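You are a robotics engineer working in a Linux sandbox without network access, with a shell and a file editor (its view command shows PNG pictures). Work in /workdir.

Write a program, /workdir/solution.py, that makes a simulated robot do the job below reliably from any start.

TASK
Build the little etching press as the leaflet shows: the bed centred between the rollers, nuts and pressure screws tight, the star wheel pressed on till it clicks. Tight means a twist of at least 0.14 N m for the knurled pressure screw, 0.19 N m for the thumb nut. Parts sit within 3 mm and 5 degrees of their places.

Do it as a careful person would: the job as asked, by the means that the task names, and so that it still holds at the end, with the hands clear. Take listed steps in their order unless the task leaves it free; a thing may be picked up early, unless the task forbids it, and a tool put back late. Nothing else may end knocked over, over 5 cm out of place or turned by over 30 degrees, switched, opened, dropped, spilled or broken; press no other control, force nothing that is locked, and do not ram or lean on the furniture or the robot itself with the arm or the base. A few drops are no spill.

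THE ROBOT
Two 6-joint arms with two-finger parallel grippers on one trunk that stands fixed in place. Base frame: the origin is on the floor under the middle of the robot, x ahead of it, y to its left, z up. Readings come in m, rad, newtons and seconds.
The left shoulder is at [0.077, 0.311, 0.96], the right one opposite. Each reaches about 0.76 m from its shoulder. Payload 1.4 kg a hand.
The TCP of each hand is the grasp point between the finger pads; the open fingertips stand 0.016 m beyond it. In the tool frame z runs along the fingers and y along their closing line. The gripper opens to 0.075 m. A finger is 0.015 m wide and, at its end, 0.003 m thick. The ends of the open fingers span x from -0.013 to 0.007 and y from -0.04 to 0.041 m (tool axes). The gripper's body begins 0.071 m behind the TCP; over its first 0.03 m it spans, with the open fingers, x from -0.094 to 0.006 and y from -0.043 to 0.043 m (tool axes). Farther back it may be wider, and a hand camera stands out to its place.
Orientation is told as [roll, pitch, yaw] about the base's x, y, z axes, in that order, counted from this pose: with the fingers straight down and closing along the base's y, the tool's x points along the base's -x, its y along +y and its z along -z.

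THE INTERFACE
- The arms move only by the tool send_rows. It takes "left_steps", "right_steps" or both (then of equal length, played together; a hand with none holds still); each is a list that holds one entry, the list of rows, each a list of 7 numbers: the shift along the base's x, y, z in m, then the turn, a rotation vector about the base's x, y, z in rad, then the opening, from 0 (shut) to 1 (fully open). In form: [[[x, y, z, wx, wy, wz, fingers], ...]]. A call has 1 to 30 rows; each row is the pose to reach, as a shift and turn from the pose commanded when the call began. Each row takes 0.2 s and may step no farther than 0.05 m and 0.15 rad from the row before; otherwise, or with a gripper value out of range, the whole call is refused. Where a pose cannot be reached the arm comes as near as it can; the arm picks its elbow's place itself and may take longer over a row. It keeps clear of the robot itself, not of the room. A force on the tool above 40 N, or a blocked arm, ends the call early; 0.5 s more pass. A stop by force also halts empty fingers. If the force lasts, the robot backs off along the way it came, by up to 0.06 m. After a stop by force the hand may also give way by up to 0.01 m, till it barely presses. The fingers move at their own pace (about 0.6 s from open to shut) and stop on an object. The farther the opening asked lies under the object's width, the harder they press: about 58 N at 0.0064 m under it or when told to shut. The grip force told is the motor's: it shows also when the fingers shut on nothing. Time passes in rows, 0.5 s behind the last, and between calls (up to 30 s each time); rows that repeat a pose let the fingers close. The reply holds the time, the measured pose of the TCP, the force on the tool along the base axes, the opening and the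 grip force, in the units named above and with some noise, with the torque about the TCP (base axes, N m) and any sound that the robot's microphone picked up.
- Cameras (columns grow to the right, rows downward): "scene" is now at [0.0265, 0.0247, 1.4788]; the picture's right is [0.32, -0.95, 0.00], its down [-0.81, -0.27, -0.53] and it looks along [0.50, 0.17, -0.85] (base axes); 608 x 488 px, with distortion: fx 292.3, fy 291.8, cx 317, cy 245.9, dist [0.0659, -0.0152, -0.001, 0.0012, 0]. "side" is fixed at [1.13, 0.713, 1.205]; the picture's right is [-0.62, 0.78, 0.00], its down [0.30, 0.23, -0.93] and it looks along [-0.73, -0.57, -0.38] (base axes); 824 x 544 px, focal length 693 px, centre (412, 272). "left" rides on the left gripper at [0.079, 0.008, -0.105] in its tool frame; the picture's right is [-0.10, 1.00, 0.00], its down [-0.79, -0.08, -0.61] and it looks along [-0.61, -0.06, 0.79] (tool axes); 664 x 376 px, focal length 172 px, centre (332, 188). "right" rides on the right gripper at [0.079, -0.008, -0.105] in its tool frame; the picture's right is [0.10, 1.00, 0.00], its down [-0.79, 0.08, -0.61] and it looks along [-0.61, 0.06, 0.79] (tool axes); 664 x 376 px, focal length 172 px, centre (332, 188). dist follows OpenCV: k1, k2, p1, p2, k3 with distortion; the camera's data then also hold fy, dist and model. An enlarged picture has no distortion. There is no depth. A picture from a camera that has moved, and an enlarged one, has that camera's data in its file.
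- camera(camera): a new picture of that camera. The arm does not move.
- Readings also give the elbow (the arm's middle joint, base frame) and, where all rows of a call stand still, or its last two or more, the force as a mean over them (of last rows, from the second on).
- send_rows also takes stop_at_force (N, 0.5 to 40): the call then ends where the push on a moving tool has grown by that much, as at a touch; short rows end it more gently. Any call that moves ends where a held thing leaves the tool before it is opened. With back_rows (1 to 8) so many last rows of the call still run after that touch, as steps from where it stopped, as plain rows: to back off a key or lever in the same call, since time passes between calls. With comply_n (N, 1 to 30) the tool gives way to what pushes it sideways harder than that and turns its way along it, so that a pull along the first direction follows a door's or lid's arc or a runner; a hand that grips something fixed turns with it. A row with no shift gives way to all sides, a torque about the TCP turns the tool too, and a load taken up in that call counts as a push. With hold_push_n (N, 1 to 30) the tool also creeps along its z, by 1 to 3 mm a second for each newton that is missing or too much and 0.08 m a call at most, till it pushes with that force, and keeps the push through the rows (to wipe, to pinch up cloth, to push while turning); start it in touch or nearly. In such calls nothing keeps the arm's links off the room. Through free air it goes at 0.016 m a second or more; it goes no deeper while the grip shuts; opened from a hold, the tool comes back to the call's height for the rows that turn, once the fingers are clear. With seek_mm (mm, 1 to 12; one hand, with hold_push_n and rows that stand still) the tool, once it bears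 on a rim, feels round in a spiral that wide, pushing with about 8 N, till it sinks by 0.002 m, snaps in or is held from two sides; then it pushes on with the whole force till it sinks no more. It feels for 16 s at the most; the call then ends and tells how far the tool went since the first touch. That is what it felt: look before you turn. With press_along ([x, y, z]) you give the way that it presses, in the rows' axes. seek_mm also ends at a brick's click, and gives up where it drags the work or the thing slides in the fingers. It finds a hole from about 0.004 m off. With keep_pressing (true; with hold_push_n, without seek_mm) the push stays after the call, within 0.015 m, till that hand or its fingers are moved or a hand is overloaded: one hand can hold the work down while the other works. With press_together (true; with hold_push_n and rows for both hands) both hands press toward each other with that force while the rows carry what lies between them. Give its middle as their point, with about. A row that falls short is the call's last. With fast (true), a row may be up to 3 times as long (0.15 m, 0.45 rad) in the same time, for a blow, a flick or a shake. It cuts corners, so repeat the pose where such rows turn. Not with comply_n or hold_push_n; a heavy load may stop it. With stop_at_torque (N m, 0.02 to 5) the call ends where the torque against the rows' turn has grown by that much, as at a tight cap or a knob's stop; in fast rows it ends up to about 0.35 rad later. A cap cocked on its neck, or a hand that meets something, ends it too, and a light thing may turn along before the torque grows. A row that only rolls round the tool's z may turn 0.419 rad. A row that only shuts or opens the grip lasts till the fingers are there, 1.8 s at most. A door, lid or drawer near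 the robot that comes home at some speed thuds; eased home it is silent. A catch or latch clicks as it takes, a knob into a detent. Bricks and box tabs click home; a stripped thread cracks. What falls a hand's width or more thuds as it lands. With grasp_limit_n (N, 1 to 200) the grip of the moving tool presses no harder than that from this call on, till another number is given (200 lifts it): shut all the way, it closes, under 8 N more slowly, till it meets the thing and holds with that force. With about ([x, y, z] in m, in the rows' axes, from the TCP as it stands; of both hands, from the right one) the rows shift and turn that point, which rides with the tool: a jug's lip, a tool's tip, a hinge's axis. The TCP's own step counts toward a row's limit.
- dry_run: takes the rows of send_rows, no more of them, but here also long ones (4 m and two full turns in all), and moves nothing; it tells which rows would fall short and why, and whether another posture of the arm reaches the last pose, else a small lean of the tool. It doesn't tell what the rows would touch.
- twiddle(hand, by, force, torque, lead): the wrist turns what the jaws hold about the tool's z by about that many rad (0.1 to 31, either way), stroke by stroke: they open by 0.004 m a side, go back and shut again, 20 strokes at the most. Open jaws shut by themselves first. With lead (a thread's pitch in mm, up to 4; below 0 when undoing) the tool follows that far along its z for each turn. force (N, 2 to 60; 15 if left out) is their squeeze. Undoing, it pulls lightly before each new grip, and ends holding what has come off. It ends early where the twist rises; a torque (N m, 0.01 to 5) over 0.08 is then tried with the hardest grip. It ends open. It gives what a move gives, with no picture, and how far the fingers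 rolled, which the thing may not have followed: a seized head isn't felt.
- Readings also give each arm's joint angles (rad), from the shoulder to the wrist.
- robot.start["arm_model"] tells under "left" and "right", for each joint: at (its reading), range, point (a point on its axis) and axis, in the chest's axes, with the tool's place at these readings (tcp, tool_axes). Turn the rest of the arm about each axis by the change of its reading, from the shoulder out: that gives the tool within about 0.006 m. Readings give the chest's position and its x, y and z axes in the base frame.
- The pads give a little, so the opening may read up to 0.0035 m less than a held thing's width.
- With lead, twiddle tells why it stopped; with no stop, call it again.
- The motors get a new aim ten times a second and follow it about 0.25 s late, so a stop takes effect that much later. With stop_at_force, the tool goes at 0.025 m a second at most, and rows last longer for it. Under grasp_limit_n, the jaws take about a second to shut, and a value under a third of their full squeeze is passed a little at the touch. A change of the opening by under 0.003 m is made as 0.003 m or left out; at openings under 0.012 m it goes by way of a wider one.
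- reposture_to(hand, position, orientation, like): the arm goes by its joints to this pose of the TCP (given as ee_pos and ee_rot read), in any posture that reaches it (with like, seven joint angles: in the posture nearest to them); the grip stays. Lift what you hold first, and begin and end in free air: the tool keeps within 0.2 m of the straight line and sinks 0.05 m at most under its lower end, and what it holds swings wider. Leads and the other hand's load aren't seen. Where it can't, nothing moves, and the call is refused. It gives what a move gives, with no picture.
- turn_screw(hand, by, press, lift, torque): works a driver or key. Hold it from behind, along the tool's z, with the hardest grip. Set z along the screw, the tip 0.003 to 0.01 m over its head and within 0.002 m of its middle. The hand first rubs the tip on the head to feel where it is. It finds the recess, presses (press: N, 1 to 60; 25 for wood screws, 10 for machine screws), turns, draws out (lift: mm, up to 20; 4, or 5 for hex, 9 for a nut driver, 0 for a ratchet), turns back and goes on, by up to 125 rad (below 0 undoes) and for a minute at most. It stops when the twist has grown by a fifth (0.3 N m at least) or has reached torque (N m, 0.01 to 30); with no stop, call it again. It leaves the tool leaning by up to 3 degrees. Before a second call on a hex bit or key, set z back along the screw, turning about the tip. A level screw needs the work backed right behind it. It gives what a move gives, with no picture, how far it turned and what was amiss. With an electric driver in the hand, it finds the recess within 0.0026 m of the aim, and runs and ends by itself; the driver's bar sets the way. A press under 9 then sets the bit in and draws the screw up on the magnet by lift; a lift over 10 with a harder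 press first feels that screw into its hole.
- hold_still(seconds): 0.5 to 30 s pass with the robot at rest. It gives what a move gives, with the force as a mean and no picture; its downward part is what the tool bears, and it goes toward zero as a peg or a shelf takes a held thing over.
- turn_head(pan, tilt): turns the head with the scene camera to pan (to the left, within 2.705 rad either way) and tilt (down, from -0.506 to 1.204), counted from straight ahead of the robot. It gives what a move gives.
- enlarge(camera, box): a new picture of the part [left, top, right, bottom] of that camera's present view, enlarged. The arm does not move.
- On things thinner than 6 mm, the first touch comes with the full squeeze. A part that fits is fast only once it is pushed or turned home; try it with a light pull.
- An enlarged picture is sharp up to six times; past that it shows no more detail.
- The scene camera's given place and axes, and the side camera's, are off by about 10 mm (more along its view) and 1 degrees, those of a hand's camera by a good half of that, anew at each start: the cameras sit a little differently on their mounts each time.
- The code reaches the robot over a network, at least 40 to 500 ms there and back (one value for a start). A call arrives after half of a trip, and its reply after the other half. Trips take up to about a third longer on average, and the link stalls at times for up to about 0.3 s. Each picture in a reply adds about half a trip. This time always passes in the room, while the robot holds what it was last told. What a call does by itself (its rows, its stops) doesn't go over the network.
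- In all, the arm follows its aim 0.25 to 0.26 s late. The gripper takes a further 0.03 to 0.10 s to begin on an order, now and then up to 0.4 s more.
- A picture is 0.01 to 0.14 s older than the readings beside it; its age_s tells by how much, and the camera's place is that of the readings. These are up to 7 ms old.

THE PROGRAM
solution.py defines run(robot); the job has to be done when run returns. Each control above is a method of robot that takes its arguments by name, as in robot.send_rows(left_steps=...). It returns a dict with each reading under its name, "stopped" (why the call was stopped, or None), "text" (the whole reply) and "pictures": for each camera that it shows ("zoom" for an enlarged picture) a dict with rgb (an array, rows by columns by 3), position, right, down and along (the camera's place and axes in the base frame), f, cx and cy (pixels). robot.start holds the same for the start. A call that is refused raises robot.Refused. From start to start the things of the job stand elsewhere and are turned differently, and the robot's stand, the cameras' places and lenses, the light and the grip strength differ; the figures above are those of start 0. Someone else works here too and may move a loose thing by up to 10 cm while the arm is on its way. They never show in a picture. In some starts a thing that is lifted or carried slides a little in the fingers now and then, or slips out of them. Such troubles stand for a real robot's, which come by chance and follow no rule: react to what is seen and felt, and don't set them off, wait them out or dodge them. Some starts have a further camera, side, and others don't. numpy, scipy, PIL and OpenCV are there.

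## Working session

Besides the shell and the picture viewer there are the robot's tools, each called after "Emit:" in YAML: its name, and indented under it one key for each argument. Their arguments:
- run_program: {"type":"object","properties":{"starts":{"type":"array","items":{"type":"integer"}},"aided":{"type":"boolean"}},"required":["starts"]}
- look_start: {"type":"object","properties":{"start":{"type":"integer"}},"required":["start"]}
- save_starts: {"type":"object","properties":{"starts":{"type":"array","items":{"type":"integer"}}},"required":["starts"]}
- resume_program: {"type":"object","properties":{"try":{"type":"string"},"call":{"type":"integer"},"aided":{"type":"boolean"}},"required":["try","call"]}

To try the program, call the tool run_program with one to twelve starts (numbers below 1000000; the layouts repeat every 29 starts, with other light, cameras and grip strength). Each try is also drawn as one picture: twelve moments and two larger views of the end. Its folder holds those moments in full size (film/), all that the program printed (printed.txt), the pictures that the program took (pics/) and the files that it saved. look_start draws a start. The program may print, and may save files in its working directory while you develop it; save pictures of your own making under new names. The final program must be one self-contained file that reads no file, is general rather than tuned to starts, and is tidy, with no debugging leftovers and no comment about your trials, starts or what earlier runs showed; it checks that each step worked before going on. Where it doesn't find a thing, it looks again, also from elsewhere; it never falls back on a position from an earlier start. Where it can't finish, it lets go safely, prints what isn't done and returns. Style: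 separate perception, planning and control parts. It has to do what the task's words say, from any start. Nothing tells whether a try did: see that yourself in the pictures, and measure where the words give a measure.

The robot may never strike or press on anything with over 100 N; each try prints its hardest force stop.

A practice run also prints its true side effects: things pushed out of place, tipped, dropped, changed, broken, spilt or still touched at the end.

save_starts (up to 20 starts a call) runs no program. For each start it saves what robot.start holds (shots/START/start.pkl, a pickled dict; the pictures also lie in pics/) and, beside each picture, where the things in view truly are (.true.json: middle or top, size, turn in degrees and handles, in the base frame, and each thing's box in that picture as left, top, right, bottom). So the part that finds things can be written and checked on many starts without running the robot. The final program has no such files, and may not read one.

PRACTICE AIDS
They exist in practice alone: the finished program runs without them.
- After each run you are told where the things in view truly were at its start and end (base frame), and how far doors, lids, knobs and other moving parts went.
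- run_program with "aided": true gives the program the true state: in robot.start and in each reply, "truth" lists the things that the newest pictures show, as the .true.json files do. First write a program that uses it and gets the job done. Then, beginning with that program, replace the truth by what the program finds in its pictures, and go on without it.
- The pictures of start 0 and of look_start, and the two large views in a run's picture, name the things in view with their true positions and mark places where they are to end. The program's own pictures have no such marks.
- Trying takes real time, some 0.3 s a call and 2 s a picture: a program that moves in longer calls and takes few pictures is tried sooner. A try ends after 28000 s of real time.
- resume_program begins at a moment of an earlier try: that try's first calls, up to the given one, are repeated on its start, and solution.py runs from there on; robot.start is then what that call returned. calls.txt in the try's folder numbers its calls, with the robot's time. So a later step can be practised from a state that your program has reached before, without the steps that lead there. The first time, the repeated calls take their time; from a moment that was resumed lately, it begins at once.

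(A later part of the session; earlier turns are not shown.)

View /workdir/dev/v/a.png

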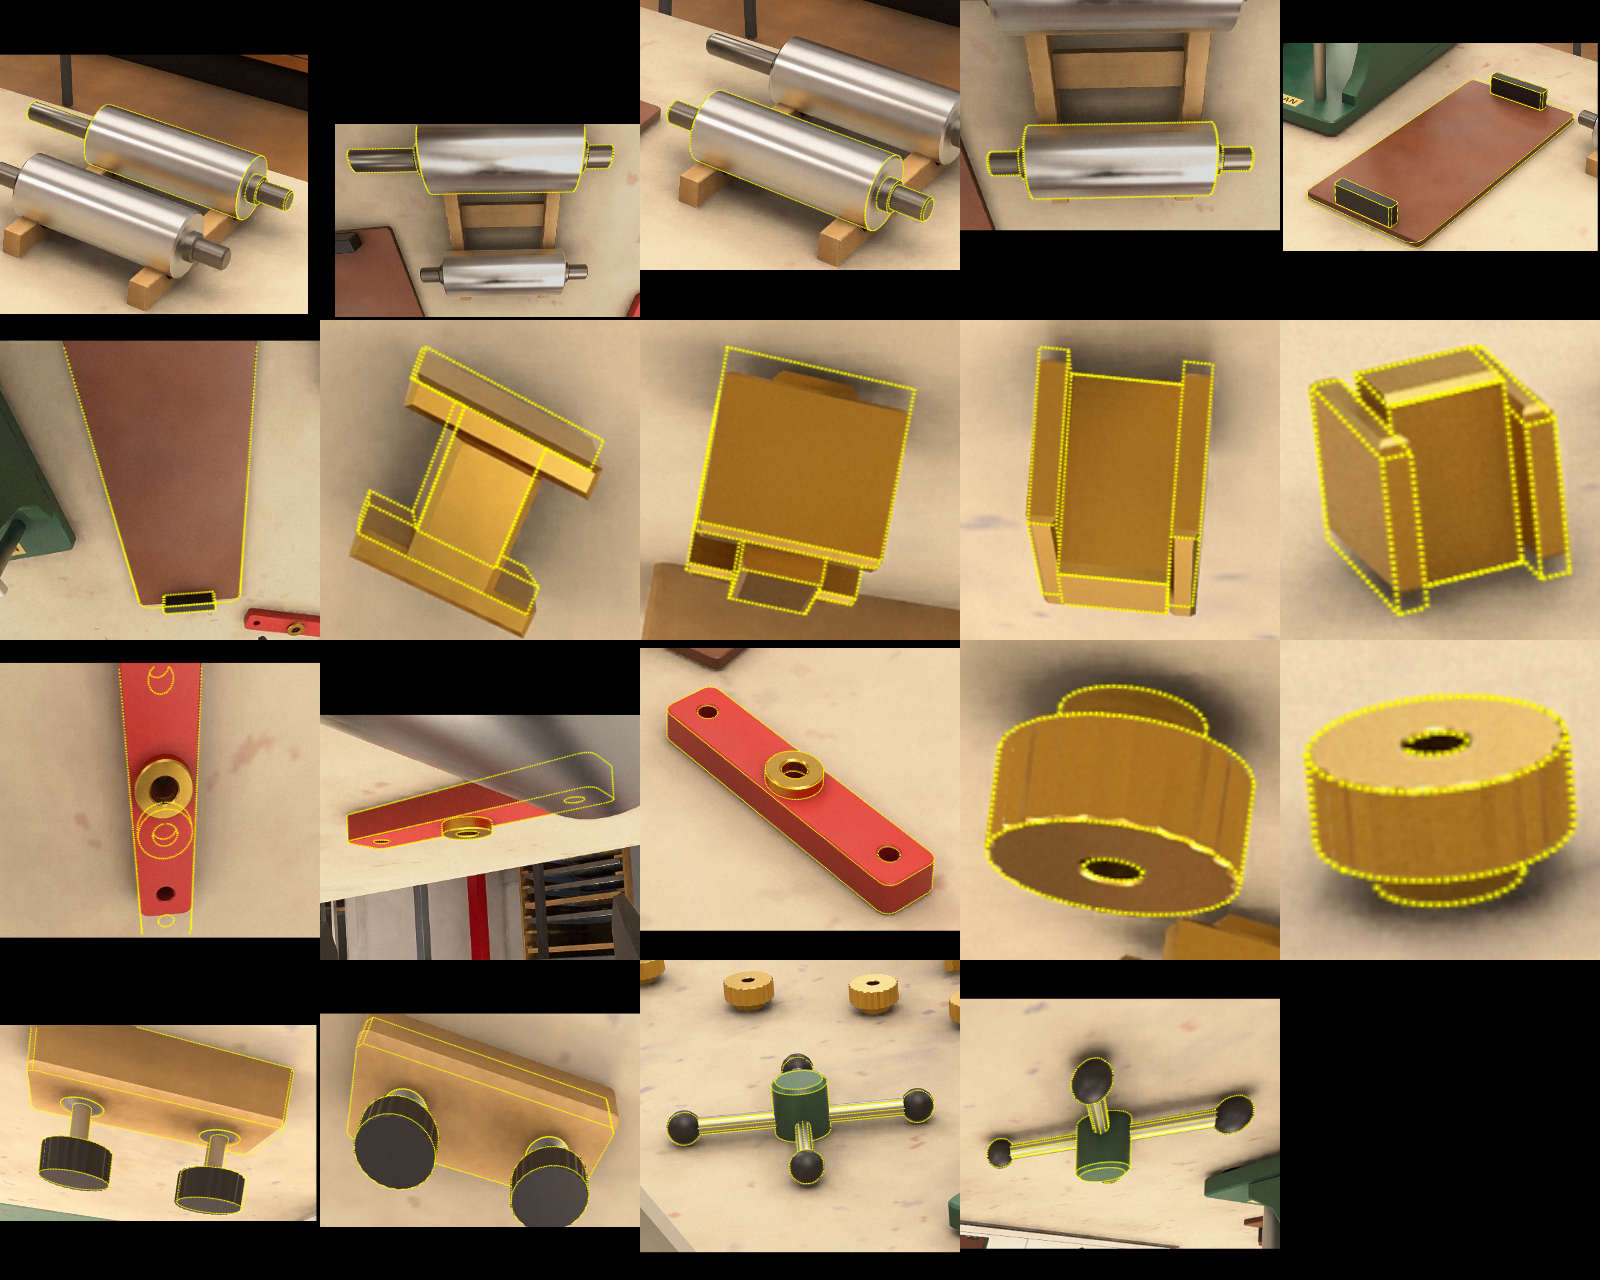

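```bash
cd /workdir && ls && ls src dev runs && wc -l src/* dev/*.py
```

```text
dev
pics
runs
shots
solution.py
src
start0
dev:
__pycache__
core.py
kin0.py
kin_data.pkl
lib0.py
m1.py
m10.py
m2.py
m3.py
m4.py
m5.py
m6.py
m7.py
m8.py
m9.py
mont.py
pfit.py
shapes_p.py
show.py
v

runs:
001_start0
004_start0
005_start0
006_start0
006_start10
007_start12
008_start12
009_start0
010_start0
010_start10
010_start3

src:
_head.py
a_geometry.py
b_mesh.py
d_edges.py
    8 src/_head.py
  147 src/a_geometry.py
  101 src/b_mesh.py
  174 src/d_edges.py
    9 dev/core.py
   20 dev/kin0.py
   85 dev/lib0.py
   25 dev/m1.py
   37 dev/m10.py
   12 dev/m2.py
   17 dev/m3.py
   15 dev/m4.py
   36 dev/m5.py
   12 dev/m6.py
   21 dev/m7.py
   36 dev/m8.py
   37 dev/m9.py
   14 dev/mont.py
   22 dev/pfit.py
   73 dev/shapes_p.py
   10 dev/show.py
  911 total
```

```bash
cd /workdir && cat src/_head.py src/a_geometry.py src/b_mesh.py src/d_edges.py
```

```text
"""Builds the little etching press: rollers, bed, bearing blocks, bridges, nuts, screws, star wheel."""
import itertools
import math

import cv2
import numpy as np
from scipy.optimize import least_squares
from scipy.spatial.transform import Rotation
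# ======================================================================================
# Geometry: rigid transforms and the kinematics of the arms
# ======================================================================================
HANDS = ("left", "right")
EX, EY, EZ = np.eye(3)
FINGERS_DOWN = np.diag([-1.0, 1.0, -1.0])
DEG = math.pi / 180


def unit(v):
    return np.asarray(v, float) / (np.linalg.norm(v) + 1e-12)


def norm(v):
    return float(np.linalg.norm(v))


def wrap(angle, period=2 * math.pi):
    return (angle + period / 2) % period - period / 2


def rot(vector):
    return cv2.Rodrigues(np.array(vector, float))[0]


def rotvec(matrix):
    return Rotation.from_matrix(matrix[:3, :3]).as_rotvec()


def rot_x(a):
    c, s = math.cos(a), math.sin(a)
    return np.array([[1, 0, 0], [0, c, -s], [0, s, c]])


def rot_y(a):
    c, s = math.cos(a), math.sin(a)
    return np.array([[c, 0, s], [0, 1, 0], [-s, 0, c]])


def rot_z(a):
    c, s = math.cos(a), math.sin(a)
    return np.array([[c, -s, 0], [s, c, 0], [0, 0, 1]])


def pose(rotation=None, position=(0, 0, 0)):
    m = np.eye(4)
    if rotation is not None:
        m[:3, :3] = rotation
    m[:3, 3] = position
    return m


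def shift(x=0.0, y=0.0, z=0.0):
    return pose(None, (x, y, z))


def moved(m, vector):
    return pose(m[:3, :3], m[:3, 3] + vector)


def flat_pose(x, y, z, yaw):
    return pose(rot_z(yaw), (x, y, z))


def yaw_of(m):
    return math.atan2(m[1, 0], m[0, 0])


def inverse(m):
    return pose(m[:3, :3].T, -m[:3, :3].T @ m[:3, 3])


def apply(m, points):
    return np.asarray(points, float) @ m[:3, :3].T + m[:3, 3]


def twist_pose(x):
    """The pose made of a shift x[:3] and a rotation vector x[3:]."""
    return pose(rot(x[3:6]), x[:3])


def pose_twist(m):
    return np.r_[m[:3, 3], rotvec(m)]


def turned_about(m, point, vector):
    r = rot(vector)
    return pose(r @ m[:3, :3], point + r @ (m[:3, 3] - point))


def angle_between(a, b):
    return math.acos(float(np.clip(unit(a) @ unit(b), -1, 1)))


def turn_onto(a, b):
    """The shortest rotation vector that takes the direction a to b."""
    return unit(np.cross(a, b)) * angle_between(a, b)


JOINT_LOW = np.array([-2.58, -1.536, 0.035, -1.536, 0.035, -2.059])
JOINT_HIGH = np.array([3.02, 2.059, 3.054, 1.536, 3.107, 2.059])
UPPER_ARM, FOREARM, WRIST_DROP = 0.264, (0.245, 0.06), 0.074
TOOL_OFFSET, TOOL_LENGTH = 0.044, 0.1663
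STRAIGHT_ELBOW = math.atan2(FOREARM[1], FOREARM[0])


def side_of(hand):
    return 1 if hand == "left" else -1


def shoulder_of(hand):
    return np.array([0.06, 0.3 * side_of(hand), 0.96])


def link_poses(hand, q):
    """Frames of the six joints, from the shoulder out, and of the tool."""
    s, h = side_of(hand), math.pi / 2
    steps = (pose(rot_z(-s * q[0]), shoulder_of(hand)), pose(rot_y(q[1]), (0.02, 0, 0)),
             pose(rot_y(q[2] - h), (0, 0, UPPER_ARM)), pose(rot_y(q[3] - h), (FOREARM[0], 0, FOREARM[1])),
             pose(rot_x(s * (q[4] - h)), (0, 0, -WRIST_DROP)), pose(rot_z(s * q[5])),
             pose(FINGERS_DOWN, (-TOOL_OFFSET, 0, -TOOL_LENGTH)))
    return list(itertools.accumulate(steps, np.matmul))


def tool_pose(hand, q):
    return link_poses(hand, q)[-1]


def joint_angles(hand, m):
    """Inverse kinematics with the elbow up; None beyond the arm's length."""
    s = side_of(hand)
    wrist = m[:3, 3] - TOOL_OFFSET * m[:3, 0] - TOOL_LENGTH * m[:3, 2] - shoulder_of(hand)
    bearing = math.atan2(wrist[1], wrist[0])
    local = rot_z(-bearing) @ m[:3, :3] @ FINGERS_DOWN
    pitch = math.atan2(local[0, 2], local[2, 2])
    lean = -math.asin(max(-1.0, min(1.0, local[1, 2])))
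    roll = yaw_of(rot_x(-lean) @ rot_y(-pitch) @ local)
    r = math.hypot(wrist[0], wrist[1]) - 0.02 + WRIST_DROP * math.sin(pitch)
    z = wrist[2] + WRIST_DROP * math.cos(pitch)
    fore = math.hypot(*FOREARM)
    cosine = (r * r + z * z - UPPER_ARM ** 2 - fore ** 2) / (2 * UPPER_ARM * fore)
    if abs(cosine) > 1:
        return None
    bend = math.acos(cosine)
    q2 = math.atan2(r, z) - math.atan2(fore * math.sin(bend), UPPER_ARM + fore * cosine)
    q3 = bend + STRAIGHT_ELBOW
    return np.array([-s * bearing, q2, q3, wrap(pitch - q2 - q3 + math.pi), s * lean + math.pi / 2, s * roll])
# ======================================================================================
# Perception: solid shapes as meshes
# ======================================================================================
class Mesh:
    """Triangles, to tell what hides what, and edges with the normals of their two faces."""
    FIELDS = ("corners", "normals", "signs", "ends", "sides", "sharp")

    def __init__(self, *arrays):
        self.corners, self.normals, self.signs, self.ends, self.sides, self.sharp = arrays

    def at(self, m):
        r = m[:3, :3].T
        return Mesh(apply(m, self.corners), self.normals @ r, self.signs, apply(m, self.ends),
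                    self.sides @ r, self.sharp)

    def without_edges(self):
        return Mesh(self.corners, self.normals, self.signs, self.ends[:0], self.sides[:0], self.sharp[:0])


def join(*meshes):
    return Mesh(*(np.concatenate([getattr(m, f) for m in meshes]) for f in Mesh.FIELDS))


def loft(rings, hole=False, crease=35):
    """The solid (or hole) through counter-clockwise rings of points, listed from the bottom up."""
    rings = np.asarray(rings, float)
    after = np.roll(rings, -1, axis=1)
    a, b, c, d = rings[:-1], after[:-1], after[1:], rings[1:]
    walls = np.cross(c - a, d - b)
    walls /= np.linalg.norm(walls, axis=2, keepdims=True) + 1e-15
    if hole:
        walls = -walls
    count = rings.shape[1]
    corners = [np.stack([a, b, c], 2).reshape(-1, 3, 3), np.stack([a, c, d], 2).reshape(-1, 3, 3)]
    normals = [walls.reshape(-1, 3)] * 2
    signs = [np.ones(2 * len(normals[0]))]
    caps = []
    for k, way in ((0, -1), (-1, 1)):
        centre = np.tile(rings[k].mean(0), (count, 1))
        fan = np.cross(rings[k] - centre, after[k] - centre)
        up = unit(fan.sum(0))
        caps.append(np.tile(way * up, (1, count, 1)))
        corners.append(np.stack([centre, rings[k], after[k]], 1))
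        normals.append(caps[-1][0])
        signs.append(np.sign(fan @ up) * (-1 if hole else 1))
    faces = np.concatenate([caps[0], walls, caps[1]])
    ends = np.concatenate([np.stack([rings, after], 2), np.stack([a, d], 2)]).reshape(-1, 2, 3)
    sides = np.concatenate([np.stack([faces[:-1], faces[1:]], 2),
                            np.stack([np.roll(walls, 1, axis=1), walls], 2)]).reshape(-1, 2, 3)
    sharp = (sides[:, 0] * sides[:, 1]).sum(1) < math.cos(crease * DEG)
    return Mesh(np.concatenate(corners), np.concatenate(normals), np.concatenate(signs), ends, sides, sharp)


def inset(outline, by):
    outline = np.asarray(outline, float)
    along = np.roll(outline, -1, axis=0) - outline
    inward = np.c_[-along[:, 1], along[:, 0]] / np.linalg.norm(along, axis=1, keepdims=True)
    before = np.roll(inward, 1, axis=0)
    return outline + by * (inward + before) / (1 + (inward * before).sum(1, keepdims=True))


def prism(outline, low, high, bevel=0.0, hole=False):
    """A counter-clockwise outline drawn out along z, with bevelled rims. Sizes are in mm."""
    by = -bevel if hole else bevel
    layers = [(by, low), (0, low + bevel), (0, high - bevel), (by, high)] if bevel else [(0, low), (0, high)]
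    return loft([np.c_[inset(outline, i), np.full(len(outline), z)] / 1000 for i, z in layers], hole)


def arc(x, y, radius, first, last, steps):
    angles = np.linspace(first, last, steps + 1) * DEG
    return [(x + radius * math.cos(a), y + radius * math.sin(a)) for a in angles]


def rectangle(half_x, half_y, radius=0.0, steps=3):
    signs = ((1, 1), (-1, 1), (-1, -1), (1, -1))
    if not radius:
        return [(i * half_x, j * half_y) for i, j in signs]
    return [p for k, (i, j) in enumerate(signs)
            for p in arc(i * (half_x - radius), j * (half_y - radius), radius, 90 * k, 90 * k + 90, steps)]


def lathe(profile, sides=24, hole=False):
    """The (radius, z) profile turned about z. Sizes are in mm."""
    angles = np.arange(sides) * 2 * math.pi / sides
    grow = 2 / (1 + math.cos(math.pi / sides))
    return loft([np.c_[grow * r * np.cos(angles), grow * r * np.sin(angles), np.full(sides, z)] / 1000
                 for r, z in profile], hole)


def ball(radius):
    return lathe([(radius * math.cos(a), radius * math.sin(a)) for a in np.linspace(-80, 80, 8) * DEG], 14)


def mm(x=0.0, y=0.0, z=0.0):
    return shift(x / 1000, y / 1000, z / 1000)


Z_TO_Y = pose(rot_x(-math.pi / 2))
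Z_TO_X = pose(rot_y(math.pi / 2))
UPRIGHT = pose(rot_x(math.pi / 2))
HALF_TURN = pose(rot_z(math.pi))
# ======================================================================================
# Perception: pictures, and fitting a mesh to the edges in them
# ======================================================================================
class View:
    """A picture without distortion and the pose that its camera is said to have."""

    def __init__(self, picture):
        self.rgb = np.ascontiguousarray(picture["rgb"])
        self.f, self.centre = float(picture["f"]), np.array([picture["cx"], picture["cy"]], float) - 0.5
        axes = np.column_stack([picture["right"], picture["down"], picture["along"]])
        self.told = pose(Rotation.from_matrix(axes).as_matrix(), picture["position"])
        self.size = np.array(self.rgb.shape[1::-1])
        self._tones = {}

    def tones(self, blur):
        """The picture on a scale that gives dark and light parts a like contrast."""
        if blur not in self._tones:
            smooth = cv2.GaussianBlur(self.rgb.astype(np.float32), (0, 0), blur)
            self._tones[blur] = np.log(smooth + 30)
        return self._tones[blur]

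    def project(self, points):
        return points[..., :2] / np.maximum(points[..., 2:], 1e-3) * self.f + self.centre

    def rays(self, pixels):
        xy = (np.asarray(pixels, float) - self.centre) / self.f
        return np.concatenate([xy, np.ones(xy.shape[:-1] + (1,))], -1)

    def holds(self, pixels, border=0):
        return ((pixels >= border) & (pixels <= self.size - 1 - border)).all(-1)


def hidden(points, mesh, slack=0.0008):
    """Which points lie behind the mesh; both are given in the camera's frame."""
    front = ((mesh.normals * mesh.corners[:, 0]).sum(1) < 0) & (mesh.corners[:, :, 2].max(1) > 0.005)
    a, b, c = mesh.corners[front].transpose(1, 0, 2)
    volume = (np.cross(a, b) * c).sum(1)
    solid = np.abs(volume) > 1e-14
    a, b, c, volume, signs = a[solid], b[solid], c[solid], volume[solid, None], mesh.signs[front][solid]
    nearer = (points * (1 - slack / np.linalg.norm(points, axis=1, keepdims=True)) + [3e-6, 2e-6, 0])
    nearer = nearer.astype(np.float32)
    u, v, w = (nearer @ (np.cross(p, q) / volume).astype(np.float32).T for p, q in ((b, c), (c, a), (a, b)))
    return ((u > 0) & (v > 0) & (w > 0) & (u + v + w > 1)) @ signs.astype(np.float32) > 0.5


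class Outline:
    """Points on the visible edges of a mesh at a pose in the camera's frame."""

    def __init__(self, view, mesh, placed, screen=None, most=500):
        local = mesh.at(placed)
        sight = local.ends.mean(1)
        facing = -(local.sides * sight[:, None]).sum(2) / np.linalg.norm(sight, axis=1, keepdims=True)
        rim = (facing[:, 0] > 0) != (facing[:, 1] > 0)
        shown = np.flatnonzero((rim | (mesh.sharp & (facing.min(1) > 0))) & (local.ends[:, :, 2].min(1) > 0.02))
        pixels = view.project(local.ends[shown])
        lengths = np.minimum(np.linalg.norm(pixels[:, 1] - pixels[:, 0], axis=1), 1500)
        run = np.r_[0, np.cumsum(lengths)]
        solid = local if screen is None else join(local, screen)
        spacing = max(3.0, run[-1] / (6 * most))
        marks = np.arange(spacing / 2, run[-1], spacing)
        k = np.searchsorted(run, marks, side="right") - 1
        share = ((marks - run[k]) / lengths[k])[:, None]
        ends = mesh.ends[shown[k]]
        points = ends[:, 0] + share * (ends[:, 1] - ends[:, 0])
        seen = apply(placed, points)
        keep = np.flatnonzero(view.holds(view.project(seen), 4))
        keep = keep[::max(1, len(keep) // (2 * most))]
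        keep = keep[~hidden(seen[keep], solid)]
        along = (pixels[k, 1] - pixels[k, 0])[keep] / lengths[k][keep, None]
        self.points, self.across = points[keep], np.c_[-along[:, 1], along[:, 0]]
        self.edge, self.share, self.rim = shown[k][keep], share[keep], rim[shown[k]][keep]
        self.pixels = view.project(seen[keep])

    def __len__(self):
        return len(self.points)


EDGE_FAINT, EDGE_CLEAR = 0.012, 0.06


def edge_profiles(view, pixels, across, span, blur):
    """The strength of the colour change along each point's normal, at offsets -span .. span."""
    offsets = np.arange(-span - 1, span + 2, dtype=np.float32)
    grid = pixels[:, None] + across[:, None] * offsets[:, None]
    along = np.c_[across[:, 1], -across[:, 0]][:, None]
    colours = sum(cv2.remap(view.tones(blur), (grid + s * along).astype(np.float32), None, cv2.INTER_LINEAR,
                            borderMode=cv2.BORDER_REPLICATE) for s in (-1.5, 0, 1.5)) / 3
    return np.linalg.norm(colours[:, 2:] - colours[:, :-2], axis=2) / 2


def nearest_edges(view, pixels, across, reach):
    """For each point the offset of the likeliest edge about reach pixels around it, and its clearness."""
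    span = int(2.5 * reach + 2)
    strength = edge_profiles(view, pixels, across, span, 0.9 if reach < 5 else 1.4)
    before, here, after = strength[:, :-2], strength[:, 1:-1], strength[:, 2:]
    peak = (here >= before) & (here > after) & (here > EDGE_FAINT)
    offsets = np.arange(-span + 1, span) + 0.5 * (before - after) / np.minimum(before - 2 * here + after, -1e-6)
    clearness = peak * here / (here + EDGE_CLEAR)
    best = (clearness * np.exp(-0.5 * (np.clip(offsets, -span, span) / reach) ** 2)).argmax(1)
    rows = np.arange(len(best))
    return np.clip(offsets[rows, best], -span, span), clearness[rows, best]


class Fit:
    """A pose in the camera's frame, how well the picture bears it out, and how firmly it is fixed."""

    def __init__(self, placed, score=0.0, count=0, information=None):
        self.placed, self.score, self.count, self.information = placed, score, count, information


def refine(view, mesh, placed, screen=None, reaches=(6, 3, 2, 1.5), prior=None, most=500):
    """Draws the pose to the picture's edges. prior is a pose and the information (6 x 6) about it."""
    centre, belief = prior or (placed, np.diag(1 / np.array([0.03] * 3 + [0.3] * 3) ** 2))
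    for reach in reaches:
        outline = Outline(view, mesh, placed, screen, most)
        if len(outline) < 12:
            return Fit(placed)
        offsets, clearness = nearest_edges(view, outline.pixels, outline.across, reach)
        goal = (outline.pixels * outline.across).sum(1) + offsets
        noise = max(0.4 * reach, 0.6) * math.sqrt(max(len(outline) / 40, 1))
        for _ in range(3):
            seen = apply(placed, outline.points)
            miss = goal - (view.project(seen) * outline.across).sum(1)
            slope = np.c_[outline.across, -(outline.across * seen[:, :2]).sum(1) / seen[:, 2]]
            slope = (slope * view.f / seen[:, 2:]) @ placed[:3, :3]
            jacobian = np.c_[slope, np.cross(outline.points, slope)]
            weighted = jacobian.T * (clearness / (1 + (miss / (0.6 * reach)) ** 2) / noise ** 2)
            information = weighted @ jacobian
            pull = weighted @ miss + belief @ pose_twist(inverse(placed) @ centre)
            placed = placed @ twist_pose(np.linalg.solve(information + belief, pull))
    agreement = np.minimum(clearness / 0.35, 1) * np.exp(-0.5 * (miss / 1.0) ** 2)
    return Fit(placed, float(agreement.mean()), len(outline), information)


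def oriented_edges(view, step):
    """Eight maps, shrunk by step, of how clear an edge of each direction is at each place."""
    key = ("oriented", step)
    if key not in view._tones:
        tones = view.tones(max(0.9, 0.45 * step))[::step, ::step]
        dx, dy = (cv2.Sobel(tones, -1, i, 1 - i, ksize=3) / 8 for i in (1, 0))
        xx, xy, yy = (dx * dx).sum(2), (dx * dy).sum(2), (dy * dy).sum(2)
        strength, direction = np.sqrt(xx + yy), 0.5 * np.arctan2(2 * xy, xx - yy)
        clearness = strength ** 2 / (strength ** 2 + EDGE_CLEAR ** 2)
        view._tones[key] = np.stack([clearness * (np.cos(direction - k * math.pi / 8) ** 6 - 0.2)
                                     for k in range(8)])
    return view._tones[key]


def slide(view, mesh, placed, radius, screen=None):
    """The best sideways shift of a pose, within radius pixels, and its score."""
    outline = Outline(view, mesh, placed, screen, 120)
    if len(outline) < 12:
        return placed, -1.0
    extent = np.ptp(outline.pixels, axis=0).max()
    step = int(np.clip(extent / 70, 1, 4))
    span = int(radius / step) + 1
    maps = np.pad(oriented_edges(view, step), ((0, 0), (span, span + 1), (span, span + 1)))
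    bins = np.round(np.arctan2(outline.across[:, 1], outline.across[:, 0]) * 8 / math.pi).astype(int) % 8
    cells = np.round(outline.pixels / step).astype(int)
    total = sum(maps[k, v:v + 2 * span + 1, u:u + 2 * span + 1] for k, (u, v) in zip(bins, cells)) / len(outline)
    v, u = np.unravel_index(total.argmax(), total.shape)
    middle = outline.pixels.mean(0)
    before, after = view.rays([middle, middle + step * np.array([u - span, v - span])])
    return pose(rot(turn_onto(before, after))) @ placed, float(total.max())


def search(view, mesh, guesses, radius, screen=None, prior=None, tries=3):
    """The best fit from several guesses, each of which may be radius metres off sideways.

    prior, if given, makes a prior for refine from a pose."""
    slid = sorted((slide(view, mesh, g, radius * view.f / g[2, 3], screen) for g in guesses), key=lambda s: -s[1])
    fits = [refine(view, mesh, placed, screen, (6, 4, 3, 2, 1.5, 1.5), prior and prior(placed))
            for placed, _ in slid[:tries]]
    return max(fits, key=lambda fit: fit.score)
```

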